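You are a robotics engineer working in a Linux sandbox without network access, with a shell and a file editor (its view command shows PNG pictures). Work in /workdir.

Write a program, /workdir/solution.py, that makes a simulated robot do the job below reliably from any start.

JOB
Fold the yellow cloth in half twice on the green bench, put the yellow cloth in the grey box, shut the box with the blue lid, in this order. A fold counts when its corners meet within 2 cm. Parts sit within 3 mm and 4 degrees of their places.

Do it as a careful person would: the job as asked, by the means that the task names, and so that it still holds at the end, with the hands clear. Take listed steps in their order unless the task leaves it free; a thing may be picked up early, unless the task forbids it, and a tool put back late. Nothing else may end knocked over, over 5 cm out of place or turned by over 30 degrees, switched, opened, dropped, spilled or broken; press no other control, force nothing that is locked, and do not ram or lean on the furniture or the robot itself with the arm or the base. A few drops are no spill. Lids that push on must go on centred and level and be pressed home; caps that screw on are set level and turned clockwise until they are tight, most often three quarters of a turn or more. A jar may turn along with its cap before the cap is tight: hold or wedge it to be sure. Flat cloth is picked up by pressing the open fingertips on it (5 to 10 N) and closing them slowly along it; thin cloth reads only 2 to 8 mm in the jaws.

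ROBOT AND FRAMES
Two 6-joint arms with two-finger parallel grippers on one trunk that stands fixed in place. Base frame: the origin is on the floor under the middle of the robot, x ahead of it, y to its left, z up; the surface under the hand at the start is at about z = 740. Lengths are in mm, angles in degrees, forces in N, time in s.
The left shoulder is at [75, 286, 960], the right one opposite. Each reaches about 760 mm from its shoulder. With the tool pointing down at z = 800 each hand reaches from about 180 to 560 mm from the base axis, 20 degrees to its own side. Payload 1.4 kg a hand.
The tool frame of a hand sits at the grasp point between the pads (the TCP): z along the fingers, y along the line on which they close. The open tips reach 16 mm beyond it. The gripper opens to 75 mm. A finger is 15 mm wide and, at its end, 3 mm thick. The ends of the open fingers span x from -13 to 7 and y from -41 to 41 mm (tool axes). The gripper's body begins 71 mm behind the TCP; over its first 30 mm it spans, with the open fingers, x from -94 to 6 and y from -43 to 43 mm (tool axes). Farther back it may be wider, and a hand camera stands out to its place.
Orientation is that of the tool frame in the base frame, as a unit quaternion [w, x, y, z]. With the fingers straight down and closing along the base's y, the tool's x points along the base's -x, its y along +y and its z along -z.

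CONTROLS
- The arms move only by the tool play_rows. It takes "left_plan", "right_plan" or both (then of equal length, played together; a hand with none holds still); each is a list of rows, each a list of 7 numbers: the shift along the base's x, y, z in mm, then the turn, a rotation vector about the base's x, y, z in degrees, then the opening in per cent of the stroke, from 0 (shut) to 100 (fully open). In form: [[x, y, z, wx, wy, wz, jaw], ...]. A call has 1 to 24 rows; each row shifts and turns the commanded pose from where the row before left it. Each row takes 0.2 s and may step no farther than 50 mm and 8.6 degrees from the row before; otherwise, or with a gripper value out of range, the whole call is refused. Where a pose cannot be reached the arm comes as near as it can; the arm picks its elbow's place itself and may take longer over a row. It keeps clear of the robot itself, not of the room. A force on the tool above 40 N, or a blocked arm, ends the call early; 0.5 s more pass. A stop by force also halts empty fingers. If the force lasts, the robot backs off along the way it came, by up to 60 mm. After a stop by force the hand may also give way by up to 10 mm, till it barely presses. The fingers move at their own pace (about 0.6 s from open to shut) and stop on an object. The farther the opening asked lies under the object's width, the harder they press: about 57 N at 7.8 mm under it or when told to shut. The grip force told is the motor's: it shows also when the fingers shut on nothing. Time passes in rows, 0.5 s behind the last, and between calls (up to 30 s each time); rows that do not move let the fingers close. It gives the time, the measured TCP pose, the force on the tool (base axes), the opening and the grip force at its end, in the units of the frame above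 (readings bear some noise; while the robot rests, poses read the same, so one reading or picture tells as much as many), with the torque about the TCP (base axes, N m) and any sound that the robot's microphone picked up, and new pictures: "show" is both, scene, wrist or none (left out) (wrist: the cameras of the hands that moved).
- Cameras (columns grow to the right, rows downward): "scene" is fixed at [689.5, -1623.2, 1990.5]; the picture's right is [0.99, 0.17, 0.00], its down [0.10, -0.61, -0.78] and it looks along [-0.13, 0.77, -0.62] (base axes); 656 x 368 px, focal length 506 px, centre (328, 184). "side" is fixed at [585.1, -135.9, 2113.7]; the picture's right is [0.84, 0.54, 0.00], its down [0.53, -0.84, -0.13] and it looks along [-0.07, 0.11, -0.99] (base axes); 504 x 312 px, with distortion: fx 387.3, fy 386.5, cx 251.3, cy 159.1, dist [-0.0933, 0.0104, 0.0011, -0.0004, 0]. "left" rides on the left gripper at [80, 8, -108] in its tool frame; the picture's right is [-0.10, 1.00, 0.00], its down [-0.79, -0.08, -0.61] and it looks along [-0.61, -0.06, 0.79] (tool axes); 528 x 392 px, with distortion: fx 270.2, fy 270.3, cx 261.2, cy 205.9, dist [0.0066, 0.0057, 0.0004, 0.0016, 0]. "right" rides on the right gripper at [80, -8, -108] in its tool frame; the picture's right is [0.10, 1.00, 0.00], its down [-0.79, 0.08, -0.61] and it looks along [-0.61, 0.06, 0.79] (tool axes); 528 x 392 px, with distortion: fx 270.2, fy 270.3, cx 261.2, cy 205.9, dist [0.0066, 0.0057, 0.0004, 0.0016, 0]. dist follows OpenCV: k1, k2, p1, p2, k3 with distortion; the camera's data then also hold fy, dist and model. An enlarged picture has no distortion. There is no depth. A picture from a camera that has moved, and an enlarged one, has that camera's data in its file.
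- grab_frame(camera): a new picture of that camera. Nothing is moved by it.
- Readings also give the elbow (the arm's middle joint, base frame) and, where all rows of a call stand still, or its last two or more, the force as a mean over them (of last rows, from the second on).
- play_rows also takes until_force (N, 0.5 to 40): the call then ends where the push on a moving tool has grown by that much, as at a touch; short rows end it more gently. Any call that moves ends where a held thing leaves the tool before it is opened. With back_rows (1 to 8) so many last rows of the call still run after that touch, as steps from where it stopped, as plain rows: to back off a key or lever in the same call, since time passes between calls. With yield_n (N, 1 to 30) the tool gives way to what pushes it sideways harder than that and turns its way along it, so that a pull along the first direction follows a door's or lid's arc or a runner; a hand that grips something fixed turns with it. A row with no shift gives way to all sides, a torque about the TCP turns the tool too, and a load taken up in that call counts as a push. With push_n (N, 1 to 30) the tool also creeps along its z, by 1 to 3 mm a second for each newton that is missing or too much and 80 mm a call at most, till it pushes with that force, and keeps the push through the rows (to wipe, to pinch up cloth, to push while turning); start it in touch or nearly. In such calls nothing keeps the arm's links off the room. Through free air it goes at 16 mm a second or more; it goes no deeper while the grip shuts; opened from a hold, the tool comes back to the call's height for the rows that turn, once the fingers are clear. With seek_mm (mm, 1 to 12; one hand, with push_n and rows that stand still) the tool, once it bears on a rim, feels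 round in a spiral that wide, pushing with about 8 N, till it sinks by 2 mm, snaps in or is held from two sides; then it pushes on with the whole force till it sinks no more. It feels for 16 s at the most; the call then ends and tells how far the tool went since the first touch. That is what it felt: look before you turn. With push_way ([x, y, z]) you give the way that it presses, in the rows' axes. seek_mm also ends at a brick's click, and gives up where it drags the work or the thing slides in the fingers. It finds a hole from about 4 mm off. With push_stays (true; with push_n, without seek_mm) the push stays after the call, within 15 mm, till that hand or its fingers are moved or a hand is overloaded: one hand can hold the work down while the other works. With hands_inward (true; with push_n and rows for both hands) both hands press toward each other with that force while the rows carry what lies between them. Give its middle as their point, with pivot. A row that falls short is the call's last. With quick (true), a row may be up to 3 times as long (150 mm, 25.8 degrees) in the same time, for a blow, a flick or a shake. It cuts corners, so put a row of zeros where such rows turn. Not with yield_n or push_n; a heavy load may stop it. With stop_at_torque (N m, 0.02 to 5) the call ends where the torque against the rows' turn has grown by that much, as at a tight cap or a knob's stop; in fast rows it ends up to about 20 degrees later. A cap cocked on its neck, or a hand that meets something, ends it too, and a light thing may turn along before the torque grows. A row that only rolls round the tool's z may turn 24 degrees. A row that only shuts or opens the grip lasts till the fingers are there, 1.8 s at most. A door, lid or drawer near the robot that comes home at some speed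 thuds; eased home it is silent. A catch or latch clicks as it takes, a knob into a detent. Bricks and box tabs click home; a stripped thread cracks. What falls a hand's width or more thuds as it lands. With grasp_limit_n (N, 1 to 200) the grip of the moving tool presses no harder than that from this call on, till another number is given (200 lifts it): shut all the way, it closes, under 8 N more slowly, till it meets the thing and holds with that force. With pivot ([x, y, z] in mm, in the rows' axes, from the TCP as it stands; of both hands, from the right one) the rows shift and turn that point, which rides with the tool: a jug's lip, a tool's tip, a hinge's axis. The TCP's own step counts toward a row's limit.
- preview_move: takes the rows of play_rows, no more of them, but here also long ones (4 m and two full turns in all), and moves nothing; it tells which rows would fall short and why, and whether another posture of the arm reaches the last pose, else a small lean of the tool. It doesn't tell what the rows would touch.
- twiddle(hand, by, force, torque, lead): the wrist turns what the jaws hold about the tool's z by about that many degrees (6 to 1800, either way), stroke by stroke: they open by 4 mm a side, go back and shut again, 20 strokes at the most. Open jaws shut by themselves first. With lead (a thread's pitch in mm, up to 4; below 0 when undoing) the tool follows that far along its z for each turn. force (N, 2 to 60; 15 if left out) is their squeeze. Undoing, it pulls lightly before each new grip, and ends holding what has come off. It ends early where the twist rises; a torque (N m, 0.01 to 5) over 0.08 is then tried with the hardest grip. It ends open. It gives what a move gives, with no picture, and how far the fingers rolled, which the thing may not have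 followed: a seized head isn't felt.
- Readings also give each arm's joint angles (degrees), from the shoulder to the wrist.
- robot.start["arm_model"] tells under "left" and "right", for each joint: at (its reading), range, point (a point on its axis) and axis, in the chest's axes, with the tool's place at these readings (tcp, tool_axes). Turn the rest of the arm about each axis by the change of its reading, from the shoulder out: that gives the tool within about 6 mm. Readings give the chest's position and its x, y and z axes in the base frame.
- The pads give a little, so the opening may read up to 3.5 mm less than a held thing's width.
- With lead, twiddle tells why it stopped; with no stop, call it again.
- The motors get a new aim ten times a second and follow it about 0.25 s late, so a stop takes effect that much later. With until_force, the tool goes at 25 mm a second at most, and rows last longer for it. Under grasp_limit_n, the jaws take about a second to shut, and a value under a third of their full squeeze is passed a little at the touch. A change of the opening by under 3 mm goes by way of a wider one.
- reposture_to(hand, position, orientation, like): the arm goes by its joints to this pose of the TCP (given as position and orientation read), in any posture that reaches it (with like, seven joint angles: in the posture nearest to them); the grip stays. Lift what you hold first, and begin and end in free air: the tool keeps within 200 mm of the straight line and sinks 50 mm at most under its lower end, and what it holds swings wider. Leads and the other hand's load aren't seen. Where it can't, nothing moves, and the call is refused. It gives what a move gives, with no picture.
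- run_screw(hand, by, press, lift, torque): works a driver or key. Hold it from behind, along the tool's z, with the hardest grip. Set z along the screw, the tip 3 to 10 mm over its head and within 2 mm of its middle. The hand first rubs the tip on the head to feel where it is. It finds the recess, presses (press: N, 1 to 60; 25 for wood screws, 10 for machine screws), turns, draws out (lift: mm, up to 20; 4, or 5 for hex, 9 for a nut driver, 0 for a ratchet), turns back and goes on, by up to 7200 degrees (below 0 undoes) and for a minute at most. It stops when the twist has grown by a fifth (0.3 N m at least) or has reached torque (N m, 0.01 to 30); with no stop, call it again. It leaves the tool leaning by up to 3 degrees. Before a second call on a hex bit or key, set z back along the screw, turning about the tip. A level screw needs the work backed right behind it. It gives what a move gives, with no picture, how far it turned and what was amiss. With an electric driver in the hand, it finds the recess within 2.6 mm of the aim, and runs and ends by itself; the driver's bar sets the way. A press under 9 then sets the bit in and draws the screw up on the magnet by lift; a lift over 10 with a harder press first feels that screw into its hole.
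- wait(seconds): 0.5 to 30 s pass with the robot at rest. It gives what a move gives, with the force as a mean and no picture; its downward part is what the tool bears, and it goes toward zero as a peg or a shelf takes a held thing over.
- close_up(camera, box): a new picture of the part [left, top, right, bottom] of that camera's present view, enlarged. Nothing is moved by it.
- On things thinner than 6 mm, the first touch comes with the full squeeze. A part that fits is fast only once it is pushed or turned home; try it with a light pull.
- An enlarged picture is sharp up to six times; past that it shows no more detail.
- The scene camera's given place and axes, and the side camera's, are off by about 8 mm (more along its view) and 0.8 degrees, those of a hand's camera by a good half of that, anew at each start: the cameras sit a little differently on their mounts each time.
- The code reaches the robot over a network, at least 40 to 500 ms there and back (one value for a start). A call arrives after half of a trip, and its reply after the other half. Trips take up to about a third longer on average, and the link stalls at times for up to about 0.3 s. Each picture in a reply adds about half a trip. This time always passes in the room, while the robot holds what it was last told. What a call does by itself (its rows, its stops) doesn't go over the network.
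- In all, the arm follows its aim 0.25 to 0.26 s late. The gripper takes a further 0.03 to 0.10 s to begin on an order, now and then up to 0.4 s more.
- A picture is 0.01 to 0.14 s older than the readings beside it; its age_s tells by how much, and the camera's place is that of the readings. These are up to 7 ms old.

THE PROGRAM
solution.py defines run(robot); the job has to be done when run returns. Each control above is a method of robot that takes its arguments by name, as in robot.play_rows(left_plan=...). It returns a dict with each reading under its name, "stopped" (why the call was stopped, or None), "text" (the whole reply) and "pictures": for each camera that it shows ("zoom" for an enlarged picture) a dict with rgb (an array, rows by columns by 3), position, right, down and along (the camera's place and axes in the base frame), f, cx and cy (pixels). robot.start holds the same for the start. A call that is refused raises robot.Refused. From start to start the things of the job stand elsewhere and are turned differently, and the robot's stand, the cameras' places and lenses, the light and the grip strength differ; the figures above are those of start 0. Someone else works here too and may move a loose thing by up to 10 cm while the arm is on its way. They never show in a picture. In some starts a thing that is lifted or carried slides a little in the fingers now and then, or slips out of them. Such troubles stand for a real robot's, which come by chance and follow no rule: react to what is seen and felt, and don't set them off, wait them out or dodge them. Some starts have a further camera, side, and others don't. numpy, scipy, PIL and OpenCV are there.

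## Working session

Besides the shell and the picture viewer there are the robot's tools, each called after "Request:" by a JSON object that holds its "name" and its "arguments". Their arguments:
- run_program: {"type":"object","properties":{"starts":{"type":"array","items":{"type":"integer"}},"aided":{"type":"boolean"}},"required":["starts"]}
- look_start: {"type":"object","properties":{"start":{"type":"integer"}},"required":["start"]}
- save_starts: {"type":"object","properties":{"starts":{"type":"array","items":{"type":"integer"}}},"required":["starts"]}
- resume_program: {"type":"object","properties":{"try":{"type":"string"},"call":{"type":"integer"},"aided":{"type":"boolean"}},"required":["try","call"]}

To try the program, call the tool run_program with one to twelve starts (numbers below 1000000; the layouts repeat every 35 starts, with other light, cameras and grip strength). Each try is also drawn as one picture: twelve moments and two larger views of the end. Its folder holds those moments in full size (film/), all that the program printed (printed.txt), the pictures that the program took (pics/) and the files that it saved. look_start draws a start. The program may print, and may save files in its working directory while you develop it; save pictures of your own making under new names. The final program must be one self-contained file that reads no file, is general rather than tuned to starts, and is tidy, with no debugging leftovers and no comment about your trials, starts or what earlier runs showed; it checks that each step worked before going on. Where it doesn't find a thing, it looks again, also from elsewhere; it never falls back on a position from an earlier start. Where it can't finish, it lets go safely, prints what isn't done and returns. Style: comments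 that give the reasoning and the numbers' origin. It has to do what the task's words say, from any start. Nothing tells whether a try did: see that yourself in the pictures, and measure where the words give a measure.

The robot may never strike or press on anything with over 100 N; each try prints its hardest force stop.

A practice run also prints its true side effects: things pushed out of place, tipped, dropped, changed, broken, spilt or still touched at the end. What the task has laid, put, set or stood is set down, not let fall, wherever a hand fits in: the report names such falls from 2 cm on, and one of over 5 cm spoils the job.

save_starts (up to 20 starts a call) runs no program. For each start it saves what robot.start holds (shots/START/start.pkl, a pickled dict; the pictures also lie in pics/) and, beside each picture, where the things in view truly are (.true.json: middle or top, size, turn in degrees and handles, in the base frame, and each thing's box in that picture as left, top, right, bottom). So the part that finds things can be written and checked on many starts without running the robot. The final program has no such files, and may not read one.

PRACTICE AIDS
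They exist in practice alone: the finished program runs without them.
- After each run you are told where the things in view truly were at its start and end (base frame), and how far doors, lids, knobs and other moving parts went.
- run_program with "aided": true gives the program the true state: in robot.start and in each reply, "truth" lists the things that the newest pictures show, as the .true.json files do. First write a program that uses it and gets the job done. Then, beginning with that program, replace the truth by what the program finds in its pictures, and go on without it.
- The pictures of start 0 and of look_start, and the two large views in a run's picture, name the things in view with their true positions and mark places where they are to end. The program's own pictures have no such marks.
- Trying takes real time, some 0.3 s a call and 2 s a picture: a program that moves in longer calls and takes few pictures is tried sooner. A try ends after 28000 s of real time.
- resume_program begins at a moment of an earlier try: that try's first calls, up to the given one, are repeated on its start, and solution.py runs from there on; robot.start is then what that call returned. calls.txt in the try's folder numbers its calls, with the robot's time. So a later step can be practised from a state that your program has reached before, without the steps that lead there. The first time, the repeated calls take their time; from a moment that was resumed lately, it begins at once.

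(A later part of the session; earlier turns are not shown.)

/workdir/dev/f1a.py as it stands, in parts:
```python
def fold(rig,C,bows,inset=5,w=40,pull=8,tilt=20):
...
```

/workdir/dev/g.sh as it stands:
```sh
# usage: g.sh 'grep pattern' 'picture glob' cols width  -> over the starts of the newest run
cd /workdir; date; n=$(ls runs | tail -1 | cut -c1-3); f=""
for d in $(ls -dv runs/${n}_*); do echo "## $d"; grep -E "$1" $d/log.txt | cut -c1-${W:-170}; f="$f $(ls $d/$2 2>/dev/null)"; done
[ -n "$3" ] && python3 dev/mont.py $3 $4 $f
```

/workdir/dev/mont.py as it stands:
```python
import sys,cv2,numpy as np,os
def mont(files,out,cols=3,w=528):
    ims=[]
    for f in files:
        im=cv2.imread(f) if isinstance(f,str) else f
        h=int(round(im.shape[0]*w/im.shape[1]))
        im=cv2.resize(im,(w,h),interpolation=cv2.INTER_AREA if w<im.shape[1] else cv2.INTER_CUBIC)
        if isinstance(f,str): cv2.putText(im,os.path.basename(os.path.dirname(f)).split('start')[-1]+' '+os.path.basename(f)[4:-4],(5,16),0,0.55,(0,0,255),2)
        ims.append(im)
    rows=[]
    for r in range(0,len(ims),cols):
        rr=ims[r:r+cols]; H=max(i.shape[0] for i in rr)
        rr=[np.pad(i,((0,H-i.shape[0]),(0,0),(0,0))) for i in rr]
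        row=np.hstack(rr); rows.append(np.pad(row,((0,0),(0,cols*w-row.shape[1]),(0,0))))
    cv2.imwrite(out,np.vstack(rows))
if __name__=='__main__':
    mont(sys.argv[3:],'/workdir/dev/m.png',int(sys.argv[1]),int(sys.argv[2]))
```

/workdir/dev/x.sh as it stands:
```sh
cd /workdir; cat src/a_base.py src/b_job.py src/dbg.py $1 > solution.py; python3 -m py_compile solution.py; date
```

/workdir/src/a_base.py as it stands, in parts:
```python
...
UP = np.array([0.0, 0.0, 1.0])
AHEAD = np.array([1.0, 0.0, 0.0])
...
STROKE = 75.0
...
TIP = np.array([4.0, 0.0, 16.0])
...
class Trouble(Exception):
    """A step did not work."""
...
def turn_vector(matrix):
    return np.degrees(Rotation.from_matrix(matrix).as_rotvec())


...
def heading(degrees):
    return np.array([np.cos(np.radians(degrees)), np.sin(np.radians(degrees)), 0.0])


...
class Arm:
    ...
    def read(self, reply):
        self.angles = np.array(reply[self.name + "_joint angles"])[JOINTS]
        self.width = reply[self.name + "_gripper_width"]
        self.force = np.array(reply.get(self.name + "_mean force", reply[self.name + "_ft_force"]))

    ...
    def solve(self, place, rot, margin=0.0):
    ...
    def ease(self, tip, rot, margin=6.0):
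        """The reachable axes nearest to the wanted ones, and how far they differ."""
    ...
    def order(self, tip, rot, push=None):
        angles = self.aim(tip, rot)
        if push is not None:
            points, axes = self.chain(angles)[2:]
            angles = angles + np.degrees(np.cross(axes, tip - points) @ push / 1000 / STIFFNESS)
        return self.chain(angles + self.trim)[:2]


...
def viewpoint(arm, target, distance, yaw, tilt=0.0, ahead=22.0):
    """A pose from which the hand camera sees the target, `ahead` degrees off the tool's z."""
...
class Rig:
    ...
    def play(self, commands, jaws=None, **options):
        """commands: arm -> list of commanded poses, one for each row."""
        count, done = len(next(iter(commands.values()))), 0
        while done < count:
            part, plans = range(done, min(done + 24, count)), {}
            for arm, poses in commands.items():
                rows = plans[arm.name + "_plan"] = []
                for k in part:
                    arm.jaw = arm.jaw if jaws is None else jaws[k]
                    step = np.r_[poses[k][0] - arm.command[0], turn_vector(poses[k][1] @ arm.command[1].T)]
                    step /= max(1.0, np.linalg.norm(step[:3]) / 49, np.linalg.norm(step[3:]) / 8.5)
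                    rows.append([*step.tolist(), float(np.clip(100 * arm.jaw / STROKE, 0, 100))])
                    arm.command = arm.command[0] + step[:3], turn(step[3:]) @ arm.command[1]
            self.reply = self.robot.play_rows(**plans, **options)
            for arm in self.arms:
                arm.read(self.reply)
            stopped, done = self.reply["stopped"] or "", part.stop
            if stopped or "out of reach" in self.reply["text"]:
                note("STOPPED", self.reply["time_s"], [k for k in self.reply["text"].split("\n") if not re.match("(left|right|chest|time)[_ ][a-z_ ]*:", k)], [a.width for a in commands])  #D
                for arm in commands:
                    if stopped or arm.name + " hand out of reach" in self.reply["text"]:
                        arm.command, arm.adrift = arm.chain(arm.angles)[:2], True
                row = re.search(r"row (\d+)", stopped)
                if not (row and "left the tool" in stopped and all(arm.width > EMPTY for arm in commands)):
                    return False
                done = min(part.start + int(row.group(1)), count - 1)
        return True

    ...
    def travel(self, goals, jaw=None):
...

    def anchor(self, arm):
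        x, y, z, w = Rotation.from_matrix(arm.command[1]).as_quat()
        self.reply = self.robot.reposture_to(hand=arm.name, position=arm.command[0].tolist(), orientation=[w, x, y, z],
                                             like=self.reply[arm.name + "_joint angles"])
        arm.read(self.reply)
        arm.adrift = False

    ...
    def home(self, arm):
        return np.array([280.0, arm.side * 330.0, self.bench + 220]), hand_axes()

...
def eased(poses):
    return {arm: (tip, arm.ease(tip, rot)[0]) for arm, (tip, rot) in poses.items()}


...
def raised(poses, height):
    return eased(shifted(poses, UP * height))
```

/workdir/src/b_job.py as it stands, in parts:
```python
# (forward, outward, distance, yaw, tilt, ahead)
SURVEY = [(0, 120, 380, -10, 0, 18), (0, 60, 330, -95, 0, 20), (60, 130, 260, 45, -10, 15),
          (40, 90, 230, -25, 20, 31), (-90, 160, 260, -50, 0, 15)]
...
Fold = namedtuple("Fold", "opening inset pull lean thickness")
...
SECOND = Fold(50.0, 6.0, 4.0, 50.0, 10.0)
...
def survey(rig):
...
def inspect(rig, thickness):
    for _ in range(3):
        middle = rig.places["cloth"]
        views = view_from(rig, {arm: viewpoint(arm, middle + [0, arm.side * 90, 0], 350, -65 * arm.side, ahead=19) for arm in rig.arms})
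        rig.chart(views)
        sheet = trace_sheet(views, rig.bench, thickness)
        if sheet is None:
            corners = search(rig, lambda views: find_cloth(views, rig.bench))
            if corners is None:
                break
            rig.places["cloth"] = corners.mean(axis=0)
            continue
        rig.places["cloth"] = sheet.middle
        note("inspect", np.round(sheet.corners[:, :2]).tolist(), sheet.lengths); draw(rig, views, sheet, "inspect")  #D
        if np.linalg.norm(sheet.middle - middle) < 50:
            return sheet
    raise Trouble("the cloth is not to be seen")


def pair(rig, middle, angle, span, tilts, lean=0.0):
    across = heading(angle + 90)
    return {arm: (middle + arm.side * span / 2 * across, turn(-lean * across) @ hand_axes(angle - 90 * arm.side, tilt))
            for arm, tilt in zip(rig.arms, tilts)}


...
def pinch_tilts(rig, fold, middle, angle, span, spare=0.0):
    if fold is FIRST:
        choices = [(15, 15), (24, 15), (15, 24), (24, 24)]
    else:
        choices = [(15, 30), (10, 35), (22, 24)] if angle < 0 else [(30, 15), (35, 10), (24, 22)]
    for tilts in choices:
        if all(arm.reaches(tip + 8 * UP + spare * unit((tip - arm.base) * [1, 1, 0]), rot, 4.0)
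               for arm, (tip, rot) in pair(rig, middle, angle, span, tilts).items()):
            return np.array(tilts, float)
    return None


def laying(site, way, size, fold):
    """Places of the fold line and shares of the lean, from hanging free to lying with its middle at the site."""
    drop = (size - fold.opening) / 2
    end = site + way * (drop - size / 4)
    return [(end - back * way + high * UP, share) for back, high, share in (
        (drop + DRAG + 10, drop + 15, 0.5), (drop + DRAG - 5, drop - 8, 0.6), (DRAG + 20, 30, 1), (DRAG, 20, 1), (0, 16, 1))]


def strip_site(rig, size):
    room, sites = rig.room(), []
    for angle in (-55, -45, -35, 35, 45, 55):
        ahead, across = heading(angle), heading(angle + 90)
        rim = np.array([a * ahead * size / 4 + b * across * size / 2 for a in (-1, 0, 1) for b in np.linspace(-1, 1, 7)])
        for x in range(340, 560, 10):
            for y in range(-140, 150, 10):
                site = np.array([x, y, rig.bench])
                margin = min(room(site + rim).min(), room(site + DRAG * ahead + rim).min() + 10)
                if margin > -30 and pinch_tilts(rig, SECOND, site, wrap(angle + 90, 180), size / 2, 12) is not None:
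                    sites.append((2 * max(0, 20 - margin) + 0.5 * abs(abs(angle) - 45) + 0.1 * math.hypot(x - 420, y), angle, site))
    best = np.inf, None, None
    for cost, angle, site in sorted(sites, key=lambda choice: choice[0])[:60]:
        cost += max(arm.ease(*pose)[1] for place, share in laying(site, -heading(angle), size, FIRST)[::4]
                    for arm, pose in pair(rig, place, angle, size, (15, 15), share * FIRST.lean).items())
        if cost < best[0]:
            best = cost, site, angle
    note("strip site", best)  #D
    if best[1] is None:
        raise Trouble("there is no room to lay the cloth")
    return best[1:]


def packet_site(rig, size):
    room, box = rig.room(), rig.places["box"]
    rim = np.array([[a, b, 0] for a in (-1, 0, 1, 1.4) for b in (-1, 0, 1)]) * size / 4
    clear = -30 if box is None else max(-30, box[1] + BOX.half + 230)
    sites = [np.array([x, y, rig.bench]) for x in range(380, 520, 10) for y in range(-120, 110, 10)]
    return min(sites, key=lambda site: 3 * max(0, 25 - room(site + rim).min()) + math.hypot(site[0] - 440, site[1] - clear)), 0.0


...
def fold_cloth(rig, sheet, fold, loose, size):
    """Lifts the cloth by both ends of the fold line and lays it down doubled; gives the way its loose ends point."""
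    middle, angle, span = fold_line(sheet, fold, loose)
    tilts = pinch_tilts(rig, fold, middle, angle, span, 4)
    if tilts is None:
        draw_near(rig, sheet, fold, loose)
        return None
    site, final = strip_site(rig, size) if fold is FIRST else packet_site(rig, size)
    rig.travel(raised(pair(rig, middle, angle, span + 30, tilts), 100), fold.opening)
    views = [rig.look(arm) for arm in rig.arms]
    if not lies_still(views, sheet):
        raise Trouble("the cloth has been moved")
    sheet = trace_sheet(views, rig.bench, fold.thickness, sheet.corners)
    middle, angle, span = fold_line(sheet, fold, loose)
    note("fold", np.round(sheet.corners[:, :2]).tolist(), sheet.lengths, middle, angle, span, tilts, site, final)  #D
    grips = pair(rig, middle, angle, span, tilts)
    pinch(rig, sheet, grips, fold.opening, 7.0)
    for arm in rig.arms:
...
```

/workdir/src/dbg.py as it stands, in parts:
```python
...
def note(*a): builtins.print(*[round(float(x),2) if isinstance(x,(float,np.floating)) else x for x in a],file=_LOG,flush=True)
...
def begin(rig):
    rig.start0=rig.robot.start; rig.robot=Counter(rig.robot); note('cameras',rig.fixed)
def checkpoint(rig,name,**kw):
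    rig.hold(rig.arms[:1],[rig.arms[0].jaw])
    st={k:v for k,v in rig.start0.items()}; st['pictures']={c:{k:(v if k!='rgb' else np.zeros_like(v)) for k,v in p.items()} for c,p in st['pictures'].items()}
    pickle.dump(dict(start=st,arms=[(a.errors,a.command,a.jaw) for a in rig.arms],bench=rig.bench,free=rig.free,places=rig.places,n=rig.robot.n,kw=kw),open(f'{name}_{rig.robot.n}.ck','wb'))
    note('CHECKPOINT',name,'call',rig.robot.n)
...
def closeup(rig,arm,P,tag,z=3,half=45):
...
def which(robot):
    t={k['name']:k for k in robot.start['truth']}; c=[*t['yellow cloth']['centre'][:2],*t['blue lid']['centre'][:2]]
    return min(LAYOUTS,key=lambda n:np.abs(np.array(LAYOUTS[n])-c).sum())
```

View /workdir/dev/m.png

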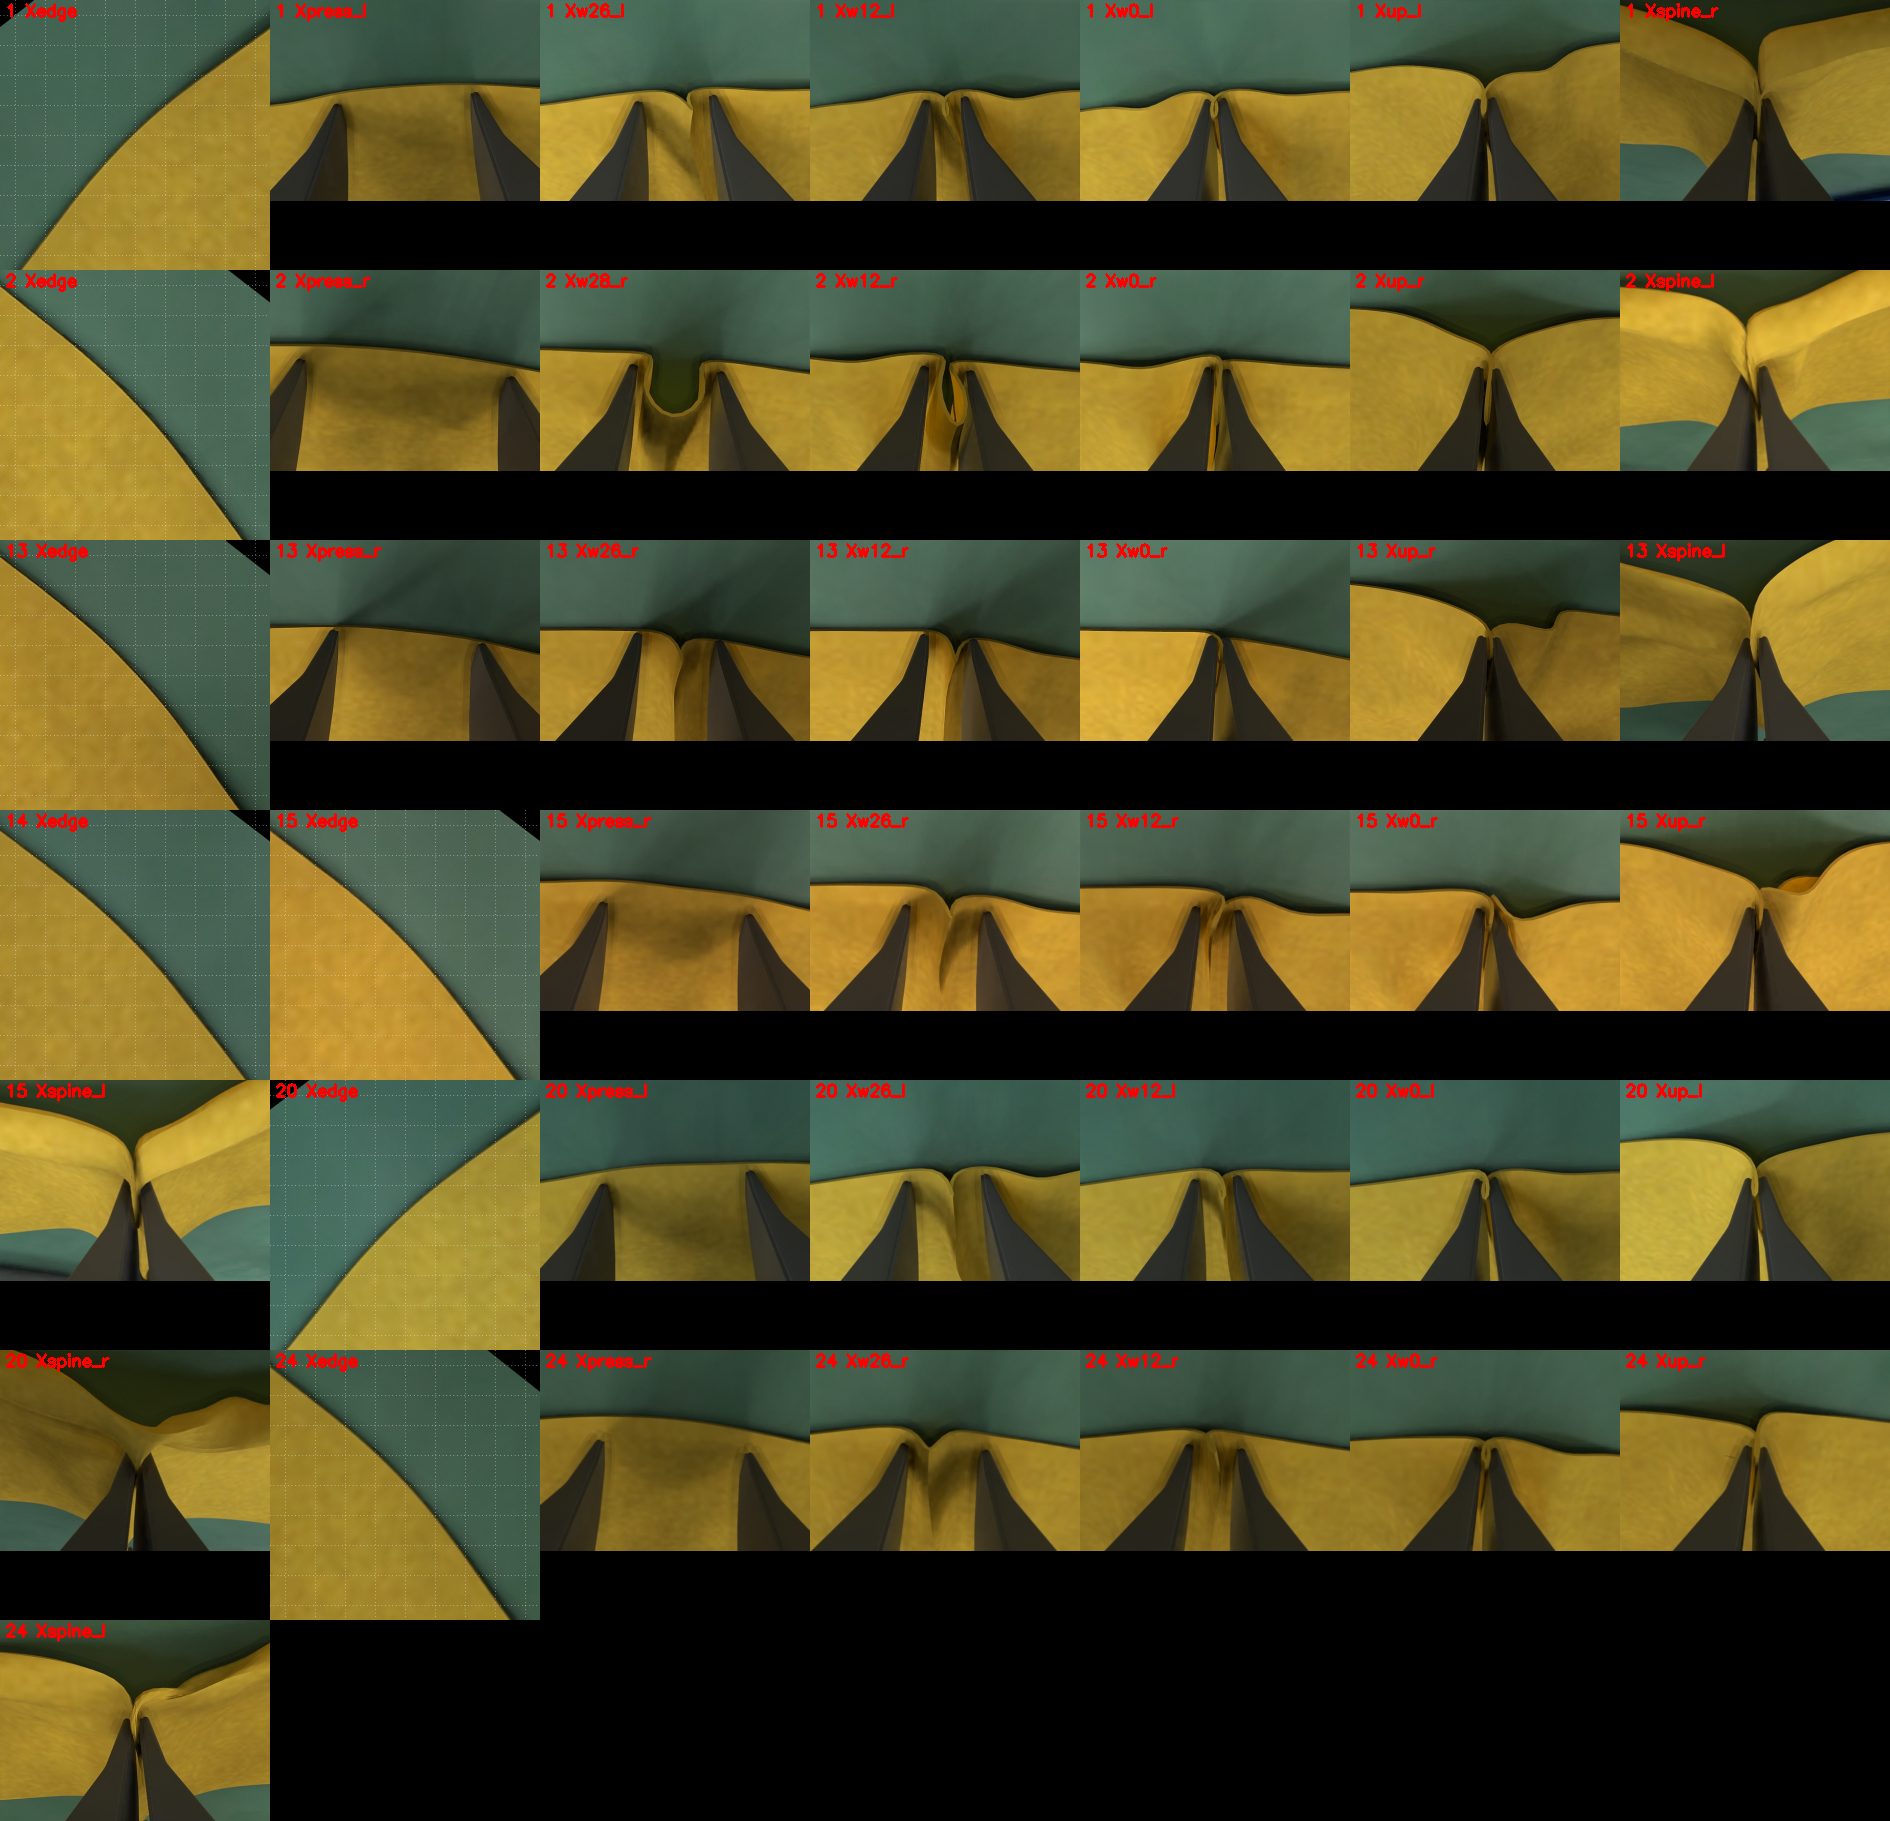

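```bash
cd /workdir && grep -h STOPPED runs/021_start{2,12,13,20,24}/log.txt | sed -E 's/"(left|right) joints allow[^"]*", //g' | cut -c1-420; sed -n 1,12p runs/021_start24/calls.txt
```

```text
STOPPED 6.4 ['stops so far: 1', 'stopped in row 12 (left hand): the arm was blocked (arm near the other arm); the commanded pose is now the measured one'] [75.0, 74.9]
STOPPED 7.8 ['right hand out of reach, approached as far as the arm can: row 11 (row 11: the arm would meet the other arm; short by 5.0 mm and 4.0 degrees)', "right joints allow a turn about the tool's z of: [180.0, 0.0]"] [75.0, 75.1]
STOPPED 63.1 ["left hand out of reach, approached as far as the arm can: row 24 (row 24: the arm would meet the robot's body; short by 5.0 mm and 0.0 degrees)", "right joints allow a turn about the tool's z of: [230.0, 0.0]"] [2.0, 2.1]
STOPPED 8.6 ['left hand out of reach, approached as far as the arm can: row 11 (row 11: the arm would meet the other arm; short by 6.0 mm and 6.0 degrees)', 'right hand out of reach, approached as far as the arm can: row 11 (row 11: the arm would meet the other arm; short by 5.0 mm and 4.0 degrees)', "right joints allow a turn about the tool's z of: [180.0, 0.0]"] [74.8, 75.0]
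STOPPED 95.3 ['stopped in row 2 (left hand): the held thing left the tool; the commanded pose is now the measured one'] [9.8, 14.7]
STOPPED 9.1 ['stops so far: 1', 'stopped in row 12 (left hand): the arm was blocked (arm near the other arm); the commanded pose is now the measured one'] [74.9, 75.0]
STOPPED 93.9 ['stops so far: 1', 'stopped in row 2 (left hand): the held thing left the tool; the commanded pose is now the measured one'] [9.7, 15.1]
STOPPED 11.2 ['the left forearm leant on something, up to 5 N', 'stops so far: 1', 'stopped in row 12 (left hand): the arm was blocked (arm near the other arm); the commanded pose is now the measured one'] [75.1, 74.9]
STOPPED 108.0 ['stops so far: 1', 'stopped in row 1 (left hand): the held thing left the tool; the commanded pose is now the measured one'] [6.8, 4.6]
1 0.3 s grab_frame
2 1.0 s grab_frame
3 4.3 s play_rows
4 5.5 s reposture_to
5 6.6 s reposture_to
6 7.0 s grab_frame
7 7.7 s grab_frame
8 11.2 s play_rows
9 11.6 s grab_frame
10 12.3 s grab_frame
11 17.0 s play_rows
12 18.1 s reposture_to
```

```bash
cd /workdir && python3 - <<'EOF'
s=open('src/a_base.py').read()
s=s.replace('''    def anchor(self, arm):''','''    def allows(self, stations):
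        """Asks the robot whether it would pass these stations clear of itself."""
        plans = {}
        for arm in stations[0]:
            if any(arm.solve(poses[arm][0] - poses[arm][1] @ TIP, poses[arm][1]) is None for poses in stations):
                return False
            track = [arm.command] + [arm.order(*poses[arm]) for poses in stations]
            plans[arm.name + "_plan"] = [[*(b[0] - a[0]).tolist(), *turn_vector(b[1] @ a[1].T).tolist(), 100 * arm.jaw / STROKE]
                                         for a, b in zip(track, track[1:])]
        text = self.robot.preview_move(**plans)["text"]
        if "fall short" in text: note("preview", text[:150])  #D
        return "fall short" not in text

    def anchor(self, arm):''')
s=s.replace('''[k for k in self.reply["text"].split("\\n") if not re.match("(left|right|chest|time)[_ ][a-z_ ]*:", k)]''','''[k.replace("out of reach, approached as far as the arm can","short")[:105] for k in self.reply["text"].split("\\n") if not re.match("(left|right|chest|time)[_ ][a-z_ ]*:|stops so|.*joints allow", k)]''')
s=s.replace("100 * arm.jaw / STROKE]\n","min(100.0, 100 * arm.jaw / STROKE)]\n")
open('src/a_base.py','w').write(s)
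s=open('src/b_job.py').read()
s=s.replace("(0, 60, 330, -95, 0, 20)","(0, 120, 330, -95, 0, 20)").replace("middle + [0, arm.side * 90, 0], 350","middle + [0, arm.side * 120, 0], 350")
s=s.replace('''    best = np.inf, None, None
    for cost, angle, site in sorted(sites, key=lambda choice: choice[0])[:60]:
        cost += max(arm.ease(*pose)[1] for place, share in laying(site, -heading(angle), size, FIRST)[::4]
                    for arm, pose in pair(rig, place, angle, size, (15, 15), share * FIRST.lean).items())
        if cost < best[0]:
            best = cost, site, angle
    note("strip site", best)  #D
    if best[1] is None:
        raise Trouble("there is no room to lay the cloth")
    return best[1:]
''','''    plans = []
    for cost, angle, site in sorted(sites, key=lambda choice: choice[0])[:150]:
        path = [pair(rig, place - back * AHEAD, angle, size, (15, 15), share * FIRST.lean)
                for (place, share), back in zip(laying(site, -heading(angle), size, FIRST)[::4], (0, 8))]
        plans.append((cost + max(arm.ease(*pose)[1] for poses in path for arm, pose in poses.items()), site, angle, path))
    for cost, site, angle, path in sorted(plans, key=lambda plan: plan[0])[:30]:
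        if cost < np.inf and rig.allows([eased(poses) for poses in path]):
            note("strip site", cost, site, angle)  #D
            return site, angle
    raise Trouble("there is no room to lay the cloth")
''')
s=s.replace('''    site, final = strip_site(rig, size) if fold is FIRST else packet_site(rig, size)
    rig.travel(raised(pair(rig, middle, angle, span + 30, tilts), 100), fold.opening)
''','''    rig.travel(raised(pair(rig, middle, angle, span + 40, tilts), 100), fold.opening)
    site, final = strip_site(rig, size) if fold is FIRST else packet_site(rig, size)
''')
s=s.replace("choices = [(15, 30), (10, 35), (22, 24)] if angle < 0 else [(30, 15), (35, 10), (24, 22)]","choices = [(20, 35), (15, 40)] if angle < 0 else [(35, 20), (40, 15)]")
open('src/b_job.py','w').write(s)
EOF
cat > dev/e12.py <<'EOF'
# bias, inset, opening, force
VAR={1:(0,20,70,7),2:(0,28,70,7),12:(5,15,70,7),13:(5,20,60,7),14:(10,15,70,7),15:(10,8,70,7),20:(15,8,50,7),24:(8,20,50,7)}
def run(robot):
    global FIRST, SECOND, fold_line, pinch
    rig=Rig(robot); begin(rig); L,R=rig.arms
    bias,inset,opening,force=VAR[which(robot)]; note('VAR',VAR[which(robot)])
    FIRST=Fold(40.0,12.0,8.0,20.0,1.5); SECOND=Fold(opening,(inset+8)/2,4.0,50.0,10.0)
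    fl=fold_line; pi=pinch
    def biased(sheet,fold,loose):
        m,a,s=fl(sheet,fold,loose)
        return (m-bias*heading(a) if fold is FIRST else m-(inset-8)/2*loose),a,s
    fold_line=biased
    sheet=survey(rig); size=sheet.lengths.mean()
    loose=fold_cloth(rig,sheet,FIRST,AHEAD,size)
    sheet=inspect(rig,10.0)
    checkpoint(rig,'s1',sheet=(sheet.corners,sheet.bows),loose=loose,size=size)
    far=L if loose[1]>0 else R
    def pp(rig,sheet,grips,o,f):
        closeup(rig,far,(grips[far][0]+inset*loose)*[1,1,0]+UP*rig.bench,'Xedge')
        pi(rig,sheet,grips,o,force); snap(rig,far,'Xshut')
    pinch=pp
    global snap
    sn=snap
    snap=lambda rig,arm,tag: sn(rig,arm,'X'+tag if tag=='lift' and arm is far else tag)
    loose=fold_cloth(rig,sheet,SECOND,loose,size)
    rig.travel({a:rig.home(a) for a in rig.arms})
    rig.travel({R:viewpoint(R,rig.places['cloth'],260,0,-10,19)},75); sn(rig,R,'Xpacket')
EOF
sed -i 's/^def run(robot):\n    global FIRST, SECOND, fold_line, pinch/X/; s/global FIRST, SECOND, fold_line, pinch/global FIRST, SECOND, fold_line, pinch, snap/; /^    global snap/d' dev/e12.py
bash dev/x.sh dev/e12.py
```

```text
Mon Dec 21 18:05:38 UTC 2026
```

Request:
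{"name": "run_program", "arguments": {"starts": [1,2,12,13,14,15,20,24], "aided": true}}

```text
start 1: the program ran to its end; ended at 112 s after 69 calls; force stops 0; side effects: none; picture: runs/022_start1/film.png
truly, at the start (base frame, mm): yellow cloth middle [479.0, -72.0, 741.0]; green bench top [599.0, -50.0, 740.0], turned -90.0 degrees; box top [450.0, -370.0, 744.0], turned -90.0 degrees; blue lid middle [436.0, 246.0, 758.0], turned 1.0 degrees; grey box middle [450.0, -370.0, 762.0], turned -90.0 degrees
truly, at the end (base frame, mm): yellow cloth middle [449.0, -26.0, 745.0]; green bench top [599.0, -50.0, 740.0], turned -90.0 degrees; box top [450.0, -370.0, 744.0], turned -90.0 degrees; blue lid middle [436.0, 246.0, 758.0], turned 1.0 degrees; grey box middle [450.0, -370.0, 762.0], turned -90.0 degrees

start 2: the program ran to its end; ended at 102 s after 73 calls; force stops 0; side effects: none; picture: runs/022_start2/film.png
truly, at the start (base frame, mm): yellow cloth middle [447.0, -26.0, 741.0]; green bench top [549.0, -50.0, 740.0], turned -90.0 degrees; box top [400.0, -370.0, 744.0], turned -90.0 degrees; blue lid middle [412.0, 326.0, 758.0], turned -103.0 degrees; grey box middle [400.0, -370.0, 762.0], turned -90.0 degrees
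truly, at the end (base frame, mm): yellow cloth middle [448.0, 19.0, 745.0]; green bench top [549.0, -50.0, 740.0], turned -90.0 degrees; box top [400.0, -370.0, 744.0], turned -90.0 degrees; blue lid middle [412.0, 326.0, 758.0], turned -103.0 degrees; grey box middle [400.0, -370.0, 762.0], turned -90.0 degrees

start 12: the program ran to its end; ended at 115 s after 70 calls; force stops 0; side effects: none; picture: runs/022_start12/film.png
truly, at the start (base frame, mm): yellow cloth middle [458.0, -19.0, 741.0]; green bench top [599.0, 0.0, 740.0], turned -90.0 degrees; box top [450.0, -320.0, 744.0], turned -90.0 degrees; blue lid middle [472.0, 371.0, 758.0], turned 111.0 degrees; grey box middle [450.0, -320.0, 762.0], turned -90.0 degrees
truly, at the end (base frame, mm): yellow cloth middle [453.0, 5.0, 745.0]; green bench top [599.0, 0.0, 740.0], turned -90.0 degrees; box top [450.0, -320.0, 744.0], turned -90.0 degrees; blue lid middle [472.0, 371.0, 758.0], turned 111.0 degrees; grey box middle [450.0, -320.0, 762.0], turned -90.0 degrees

start 13: the program ran to its end; ended at 120 s after 74 calls; force stops 0; side effects: none; picture: runs/022_start13/film.png
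truly, at the start (base frame, mm): yellow cloth middle [426.0, -17.0, 741.0]; green bench top [599.0, 0.0, 740.0], turned -90.0 degrees; box top [450.0, -320.0, 744.0], turned -90.0 degrees; blue lid middle [504.0, 355.0, 758.0], turned 124.0 degrees; grey box middle [450.0, -320.0, 762.0], turned -90.0 degrees
truly, at the end (base frame, mm): yellow cloth middle [443.0, 28.0, 747.0]; green bench top [599.0, 0.0, 740.0], turned -90.0 degrees; box top [450.0, -320.0, 744.0], turned -90.0 degrees; blue lid middle [504.0, 355.0, 758.0], turned 124.0 degrees; grey box middle [450.0, -320.0, 762.0], turned -90.0 degrees

start 14: the program ran to its end; ended at 109 s after 70 calls; force stops 0; side effects: none; picture: runs/022_start14/film.png
truly, at the start (base frame, mm): yellow cloth middle [416.0, -40.0, 741.0]; green bench top [549.0, -50.0, 740.0], turned -90.0 degrees; box top [400.0, -370.0, 744.0], turned -90.0 degrees; blue lid middle [440.0, 389.0, 758.0], turned -97.0 degrees; grey box middle [400.0, -370.0, 762.0], turned -90.0 degrees
truly, at the end (base frame, mm): yellow cloth middle [447.0, -4.0, 748.0]; green bench top [549.0, -50.0, 740.0], turned -90.0 degrees; box top [400.0, -370.0, 744.0], turned -90.0 degrees; blue lid middle [440.0, 389.0, 758.0], turned -97.0 degrees; grey box middle [400.0, -370.0, 762.0], turned -90.0 degrees

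start 15: the program crashed; ended at 72 s after 45 calls; force stops 0; side effects: none; picture: runs/022_start15/film.png
truly, at the start (base frame, mm): yellow cloth middle [434.0, -15.0, 741.0]; green bench top [599.0, 0.0, 740.0], turned -90.0 degrees; box top [450.0, -320.0, 744.0], turned -90.0 degrees; blue lid middle [448.0, 346.0, 758.0], turned -45.0 degrees; grey box middle [450.0, -320.0, 762.0], turned -90.0 degrees
truly, at the end (base frame, mm): yellow cloth middle [424.0, 29.0, 743.0]; green bench top [599.0, 0.0, 740.0], turned -90.0 degrees; box top [450.0, -320.0, 744.0], turned -90.0 degrees; blue lid middle [448.0, 346.0, 758.0], turned -45.0 degrees; grey box middle [450.0, -320.0, 762.0], turned -90.0 degrees
Traceback (most recent call last):
  File "solution.py", line 1260, in run
    loose=fold_cloth(rig,sheet,SECOND,loose,size)
  File "solution.py", line 886, in fold_cloth
    draw_near(rig, sheet, fold, loose)
    ~~~~~~~~~^^^^^^^^^^^^^^^^^^^^^^^^^
  File "solution.py", line 823, in draw_near
    rig.move([raised(poses, 7)], 70)
    ~~~~~~~~^^^^^^^^^^^^^^^^^^^^^^^^
  File "solution.py", line 571, in move
    raise Trouble("a move was cut short")
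<run_path>.Trouble: a move was cut short

start 20: the program crashed; ended at 76 s after 46 calls; force stops 0; side effects: none; picture: runs/022_start20/film.png
truly, at the start (base frame, mm): yellow cloth middle [449.0, 33.0, 741.0]; green bench top [549.0, 0.0, 740.0], turned -90.0 degrees; box top [400.0, -320.0, 744.0], turned -90.0 degrees; blue lid middle [538.0, 372.0, 758.0], turned 163.0 degrees; grey box middle [400.0, -320.0, 762.0], turned -90.0 degrees
truly, at the end (base frame, mm): yellow cloth middle [421.0, 4.0, 742.0]; green bench top [549.0, 0.0, 740.0], turned -90.0 degrees; box top [400.0, -320.0, 744.0], turned -90.0 degrees; blue lid middle [538.0, 372.0, 758.0], turned 163.0 degrees; grey box middle [400.0, -320.0, 762.0], turned -90.0 degrees
Traceback (most recent call last):
  File "solution.py", line 1260, in run
    loose=fold_cloth(rig,sheet,SECOND,loose,size)
  File "solution.py", line 886, in fold_cloth
    draw_near(rig, sheet, fold, loose)
    ~~~~~~~~~^^^^^^^^^^^^^^^^^^^^^^^^^
  File "solution.py", line 823, in draw_near
    rig.move([raised(poses, 7)], 70)
    ~~~~~~~~^^^^^^^^^^^^^^^^^^^^^^^^
  File "solution.py", line 571, in move
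    raise Trouble("a move was cut short")
<run_path>.Trouble: a move was cut short

start 24: the program crashed; ended at 88 s after 47 calls; force stops 0; side effects: gc cloth is still touched; picture: runs/022_start24/film.png
truly, at the start (base frame, mm): yellow cloth middle [454.0, -19.0, 741.0]; green bench top [599.0, 0.0, 740.0], turned -90.0 degrees; box top [450.0, -320.0, 744.0], turned -90.0 degrees; blue lid middle [629.0, 313.0, 758.0], turned -155.0 degrees; grey box middle [450.0, -320.0, 762.0], turned -90.0 degrees
truly, at the end (base frame, mm): yellow cloth middle [424.0, 24.0, 742.0]; green bench top [599.0, 0.0, 740.0], turned -90.0 degrees; box top [450.0, -320.0, 744.0], turned -90.0 degrees; blue lid middle [629.0, 313.0, 758.0], turned -155.0 degrees; grey box middle [450.0, -320.0, 762.0], turned -90.0 degrees
Traceback (most recent call last):
  File "solution.py", line 1260, in run
    loose=fold_cloth(rig,sheet,SECOND,loose,size)
  File "solution.py", line 886, in fold_cloth
    draw_near(rig, sheet, fold, loose)
    ~~~~~~~~~^^^^^^^^^^^^^^^^^^^^^^^^^
  File "solution.py", line 824, in draw_near
    rig.press(poses, 5)
    ~~~~~~~~~^^^^^^^^^^
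  File "solution.py", line 623, in press
    raise Trouble("the hand met something on its way down")
<run_path>.Trouble: the hand met something on its way down
```

```bash
cd /workdir && bash dev/g.sh '^(VAR|shut|STOP|TROU|strip)' 'z*X*.png' 8 235 | sed -E 's/err.*\] w/w/'
```

```text
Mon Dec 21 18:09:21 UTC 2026
## runs/022_start1
VAR (0, 20, 70, 7)
strip site 28.61 [440.  -30.  739.1] -45
shut l 40.1 [483.8  64.3 741.2] w 1.9
shut r 40.1 [ 466.4 -216.5  741.7] w 2.0
shut l 82.9 [407.    6.  742.7] w 3.0
shut r 82.9 [492.3 -76.6 741.3] w 8.6
## runs/022_start2
VAR (0, 28, 70, 7)
strip site 15.0 [420.    0.  740.6] -35
shut l 38.7 [464.4 108.4 740.4] w 2.0
shut r 38.7 [ 419.8 -168.5  742.8] w 1.8
STOPPED 75.2 ['stopped in row 11 (left hand): the held thing left the tool; the commanded pose is now the measured one'] [5.1, 4.9]
shut l 76.4 [379.5  26.9 744.3] w 2.8
shut r 76.4 [467.6 -29.2 743.6] w 3.2
## runs/022_start12
VAR (5, 15, 70, 7)
strip site 16.0 [420.  -10.  740.6] 35
shut l 47.0 [470.3 117.9 741.2] w 1.9
shut r 47.0 [ 423.4 -155.4  741.8] w 1.9
shut l 85.7 [478.6  30.7 742.4] w 3.1
shut r 85.7 [379.6 -34.  744.7] w 9.1
## runs/022_start13
VAR (5, 20, 60, 7)
strip site 15.0 [420.    0.  740.3] -35
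shut l 46.4 [421.5 114.9 740.7] w 2.1
shut r 46.4 [ 413.7 -161.4  742.9] w 1.7
STOPPED 86.9 ['stopped in row 10 (left hand): the held thing left the tool; the commanded pose is now the measured one'] [5.2, 10.5]
shut l 88.2 [381.2  26.1 745.6] w 2.8
shut r 88.2 [473.6 -33.8 744. ] w 3.3
## runs/022_start14
VAR (10, 15, 70, 7)
strip site 22.88 [440.    0.  739.8] -45
shut l 42.8 [434.9  92.7 743.4] w 2.3
shut r 42.8 [ 373.4 -179.2  742.5] w 2.1
shut l 79.9 [402.9  32.3 744.6] w 3.3
shut r 79.9 [505.9 -52.6 742.7] w 2.4
## runs/022_start15
VAR (10, 8, 70, 7)
strip site 17.0 [420.   20.  740.3] -35
shut l 42.7 [428.3 119.8 745.1] w 2.1
shut r 42.7 [ 415.3 -157.   741.4] w 1.9
STOPPED 71.7 ["right hand short: row 5 (row 5: the arm would meet the robot's body; short by 7.0 mm and 0.0 degrees)"] [25.5, 25.2]
## runs/022_start20
VAR (15, 8, 50, 7)
strip site 16.66 [420.    0.  740.3] 35
shut l 46.8 [440.2 172.6 742.4] w 2.0
shut r 46.8 [ 418.6 -104.4  742.2] w 2.1
STOPPED 75.5 ["left hand short: row 5 (row 5: the arm would meet the robot's body; short by 10.0 mm and 0.0 degrees)"] [25.2, 25.1]
## runs/022_start24
VAR (8, 20, 50, 7)
strip site 16.0 [420.  10. 740.] -35
shut l 52.9 [444.5 111.1 741.1] w 1.9
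shut r 52.9 [ 436.7 -167.8  742.3] w 2.6
STOPPED 87.5 ["right hand short: row 4 (row 4: the arm would meet the robot's body; short by 3.0 mm and 1.0 degrees)"] [25.0, 25.2]
```

View /workdir/dev/m.png

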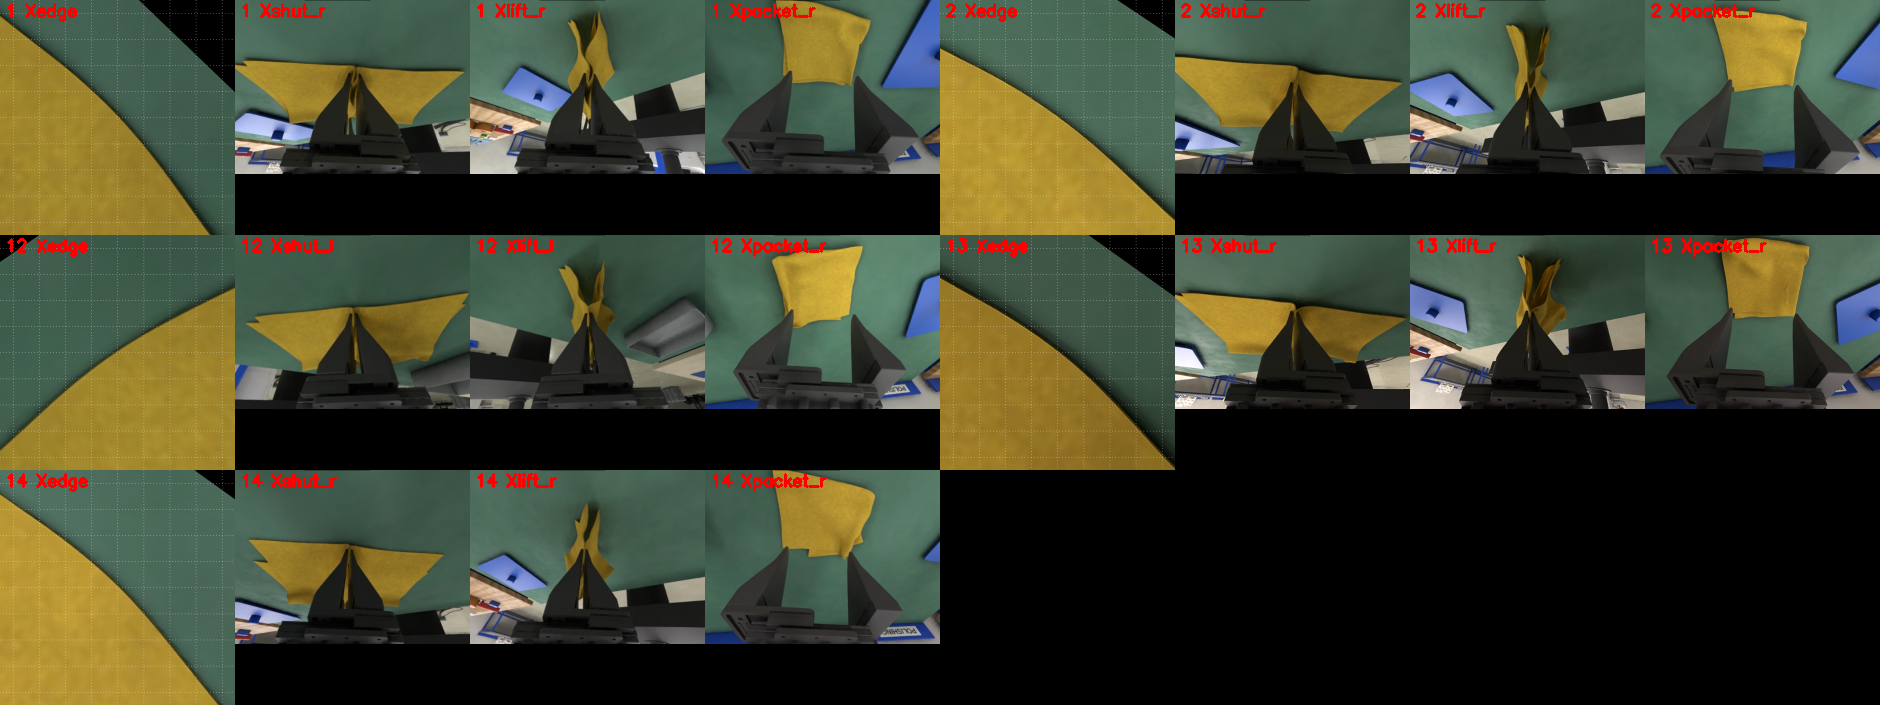

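```bash
cd /workdir && python3 - <<'EOF'
import cv2,glob,sys
sys.path.insert(0,'dev')
from mont import mont
ims=[]
for n in (1,2,12,13):
    im=cv2.imread(glob.glob(f'runs/022_start{n}/z*Xpacket*')[0])[0:230,130:410]; ims.append(im)
for n in (1,2,12,13):
    im=cv2.imread(glob.glob(f'runs/022_start{n}/z*Xlift*')[0])[0:230,130:410]; ims.append(im)
mont(ims,'dev/m.png',4,460)
EOF
```

```text
(no output)
```

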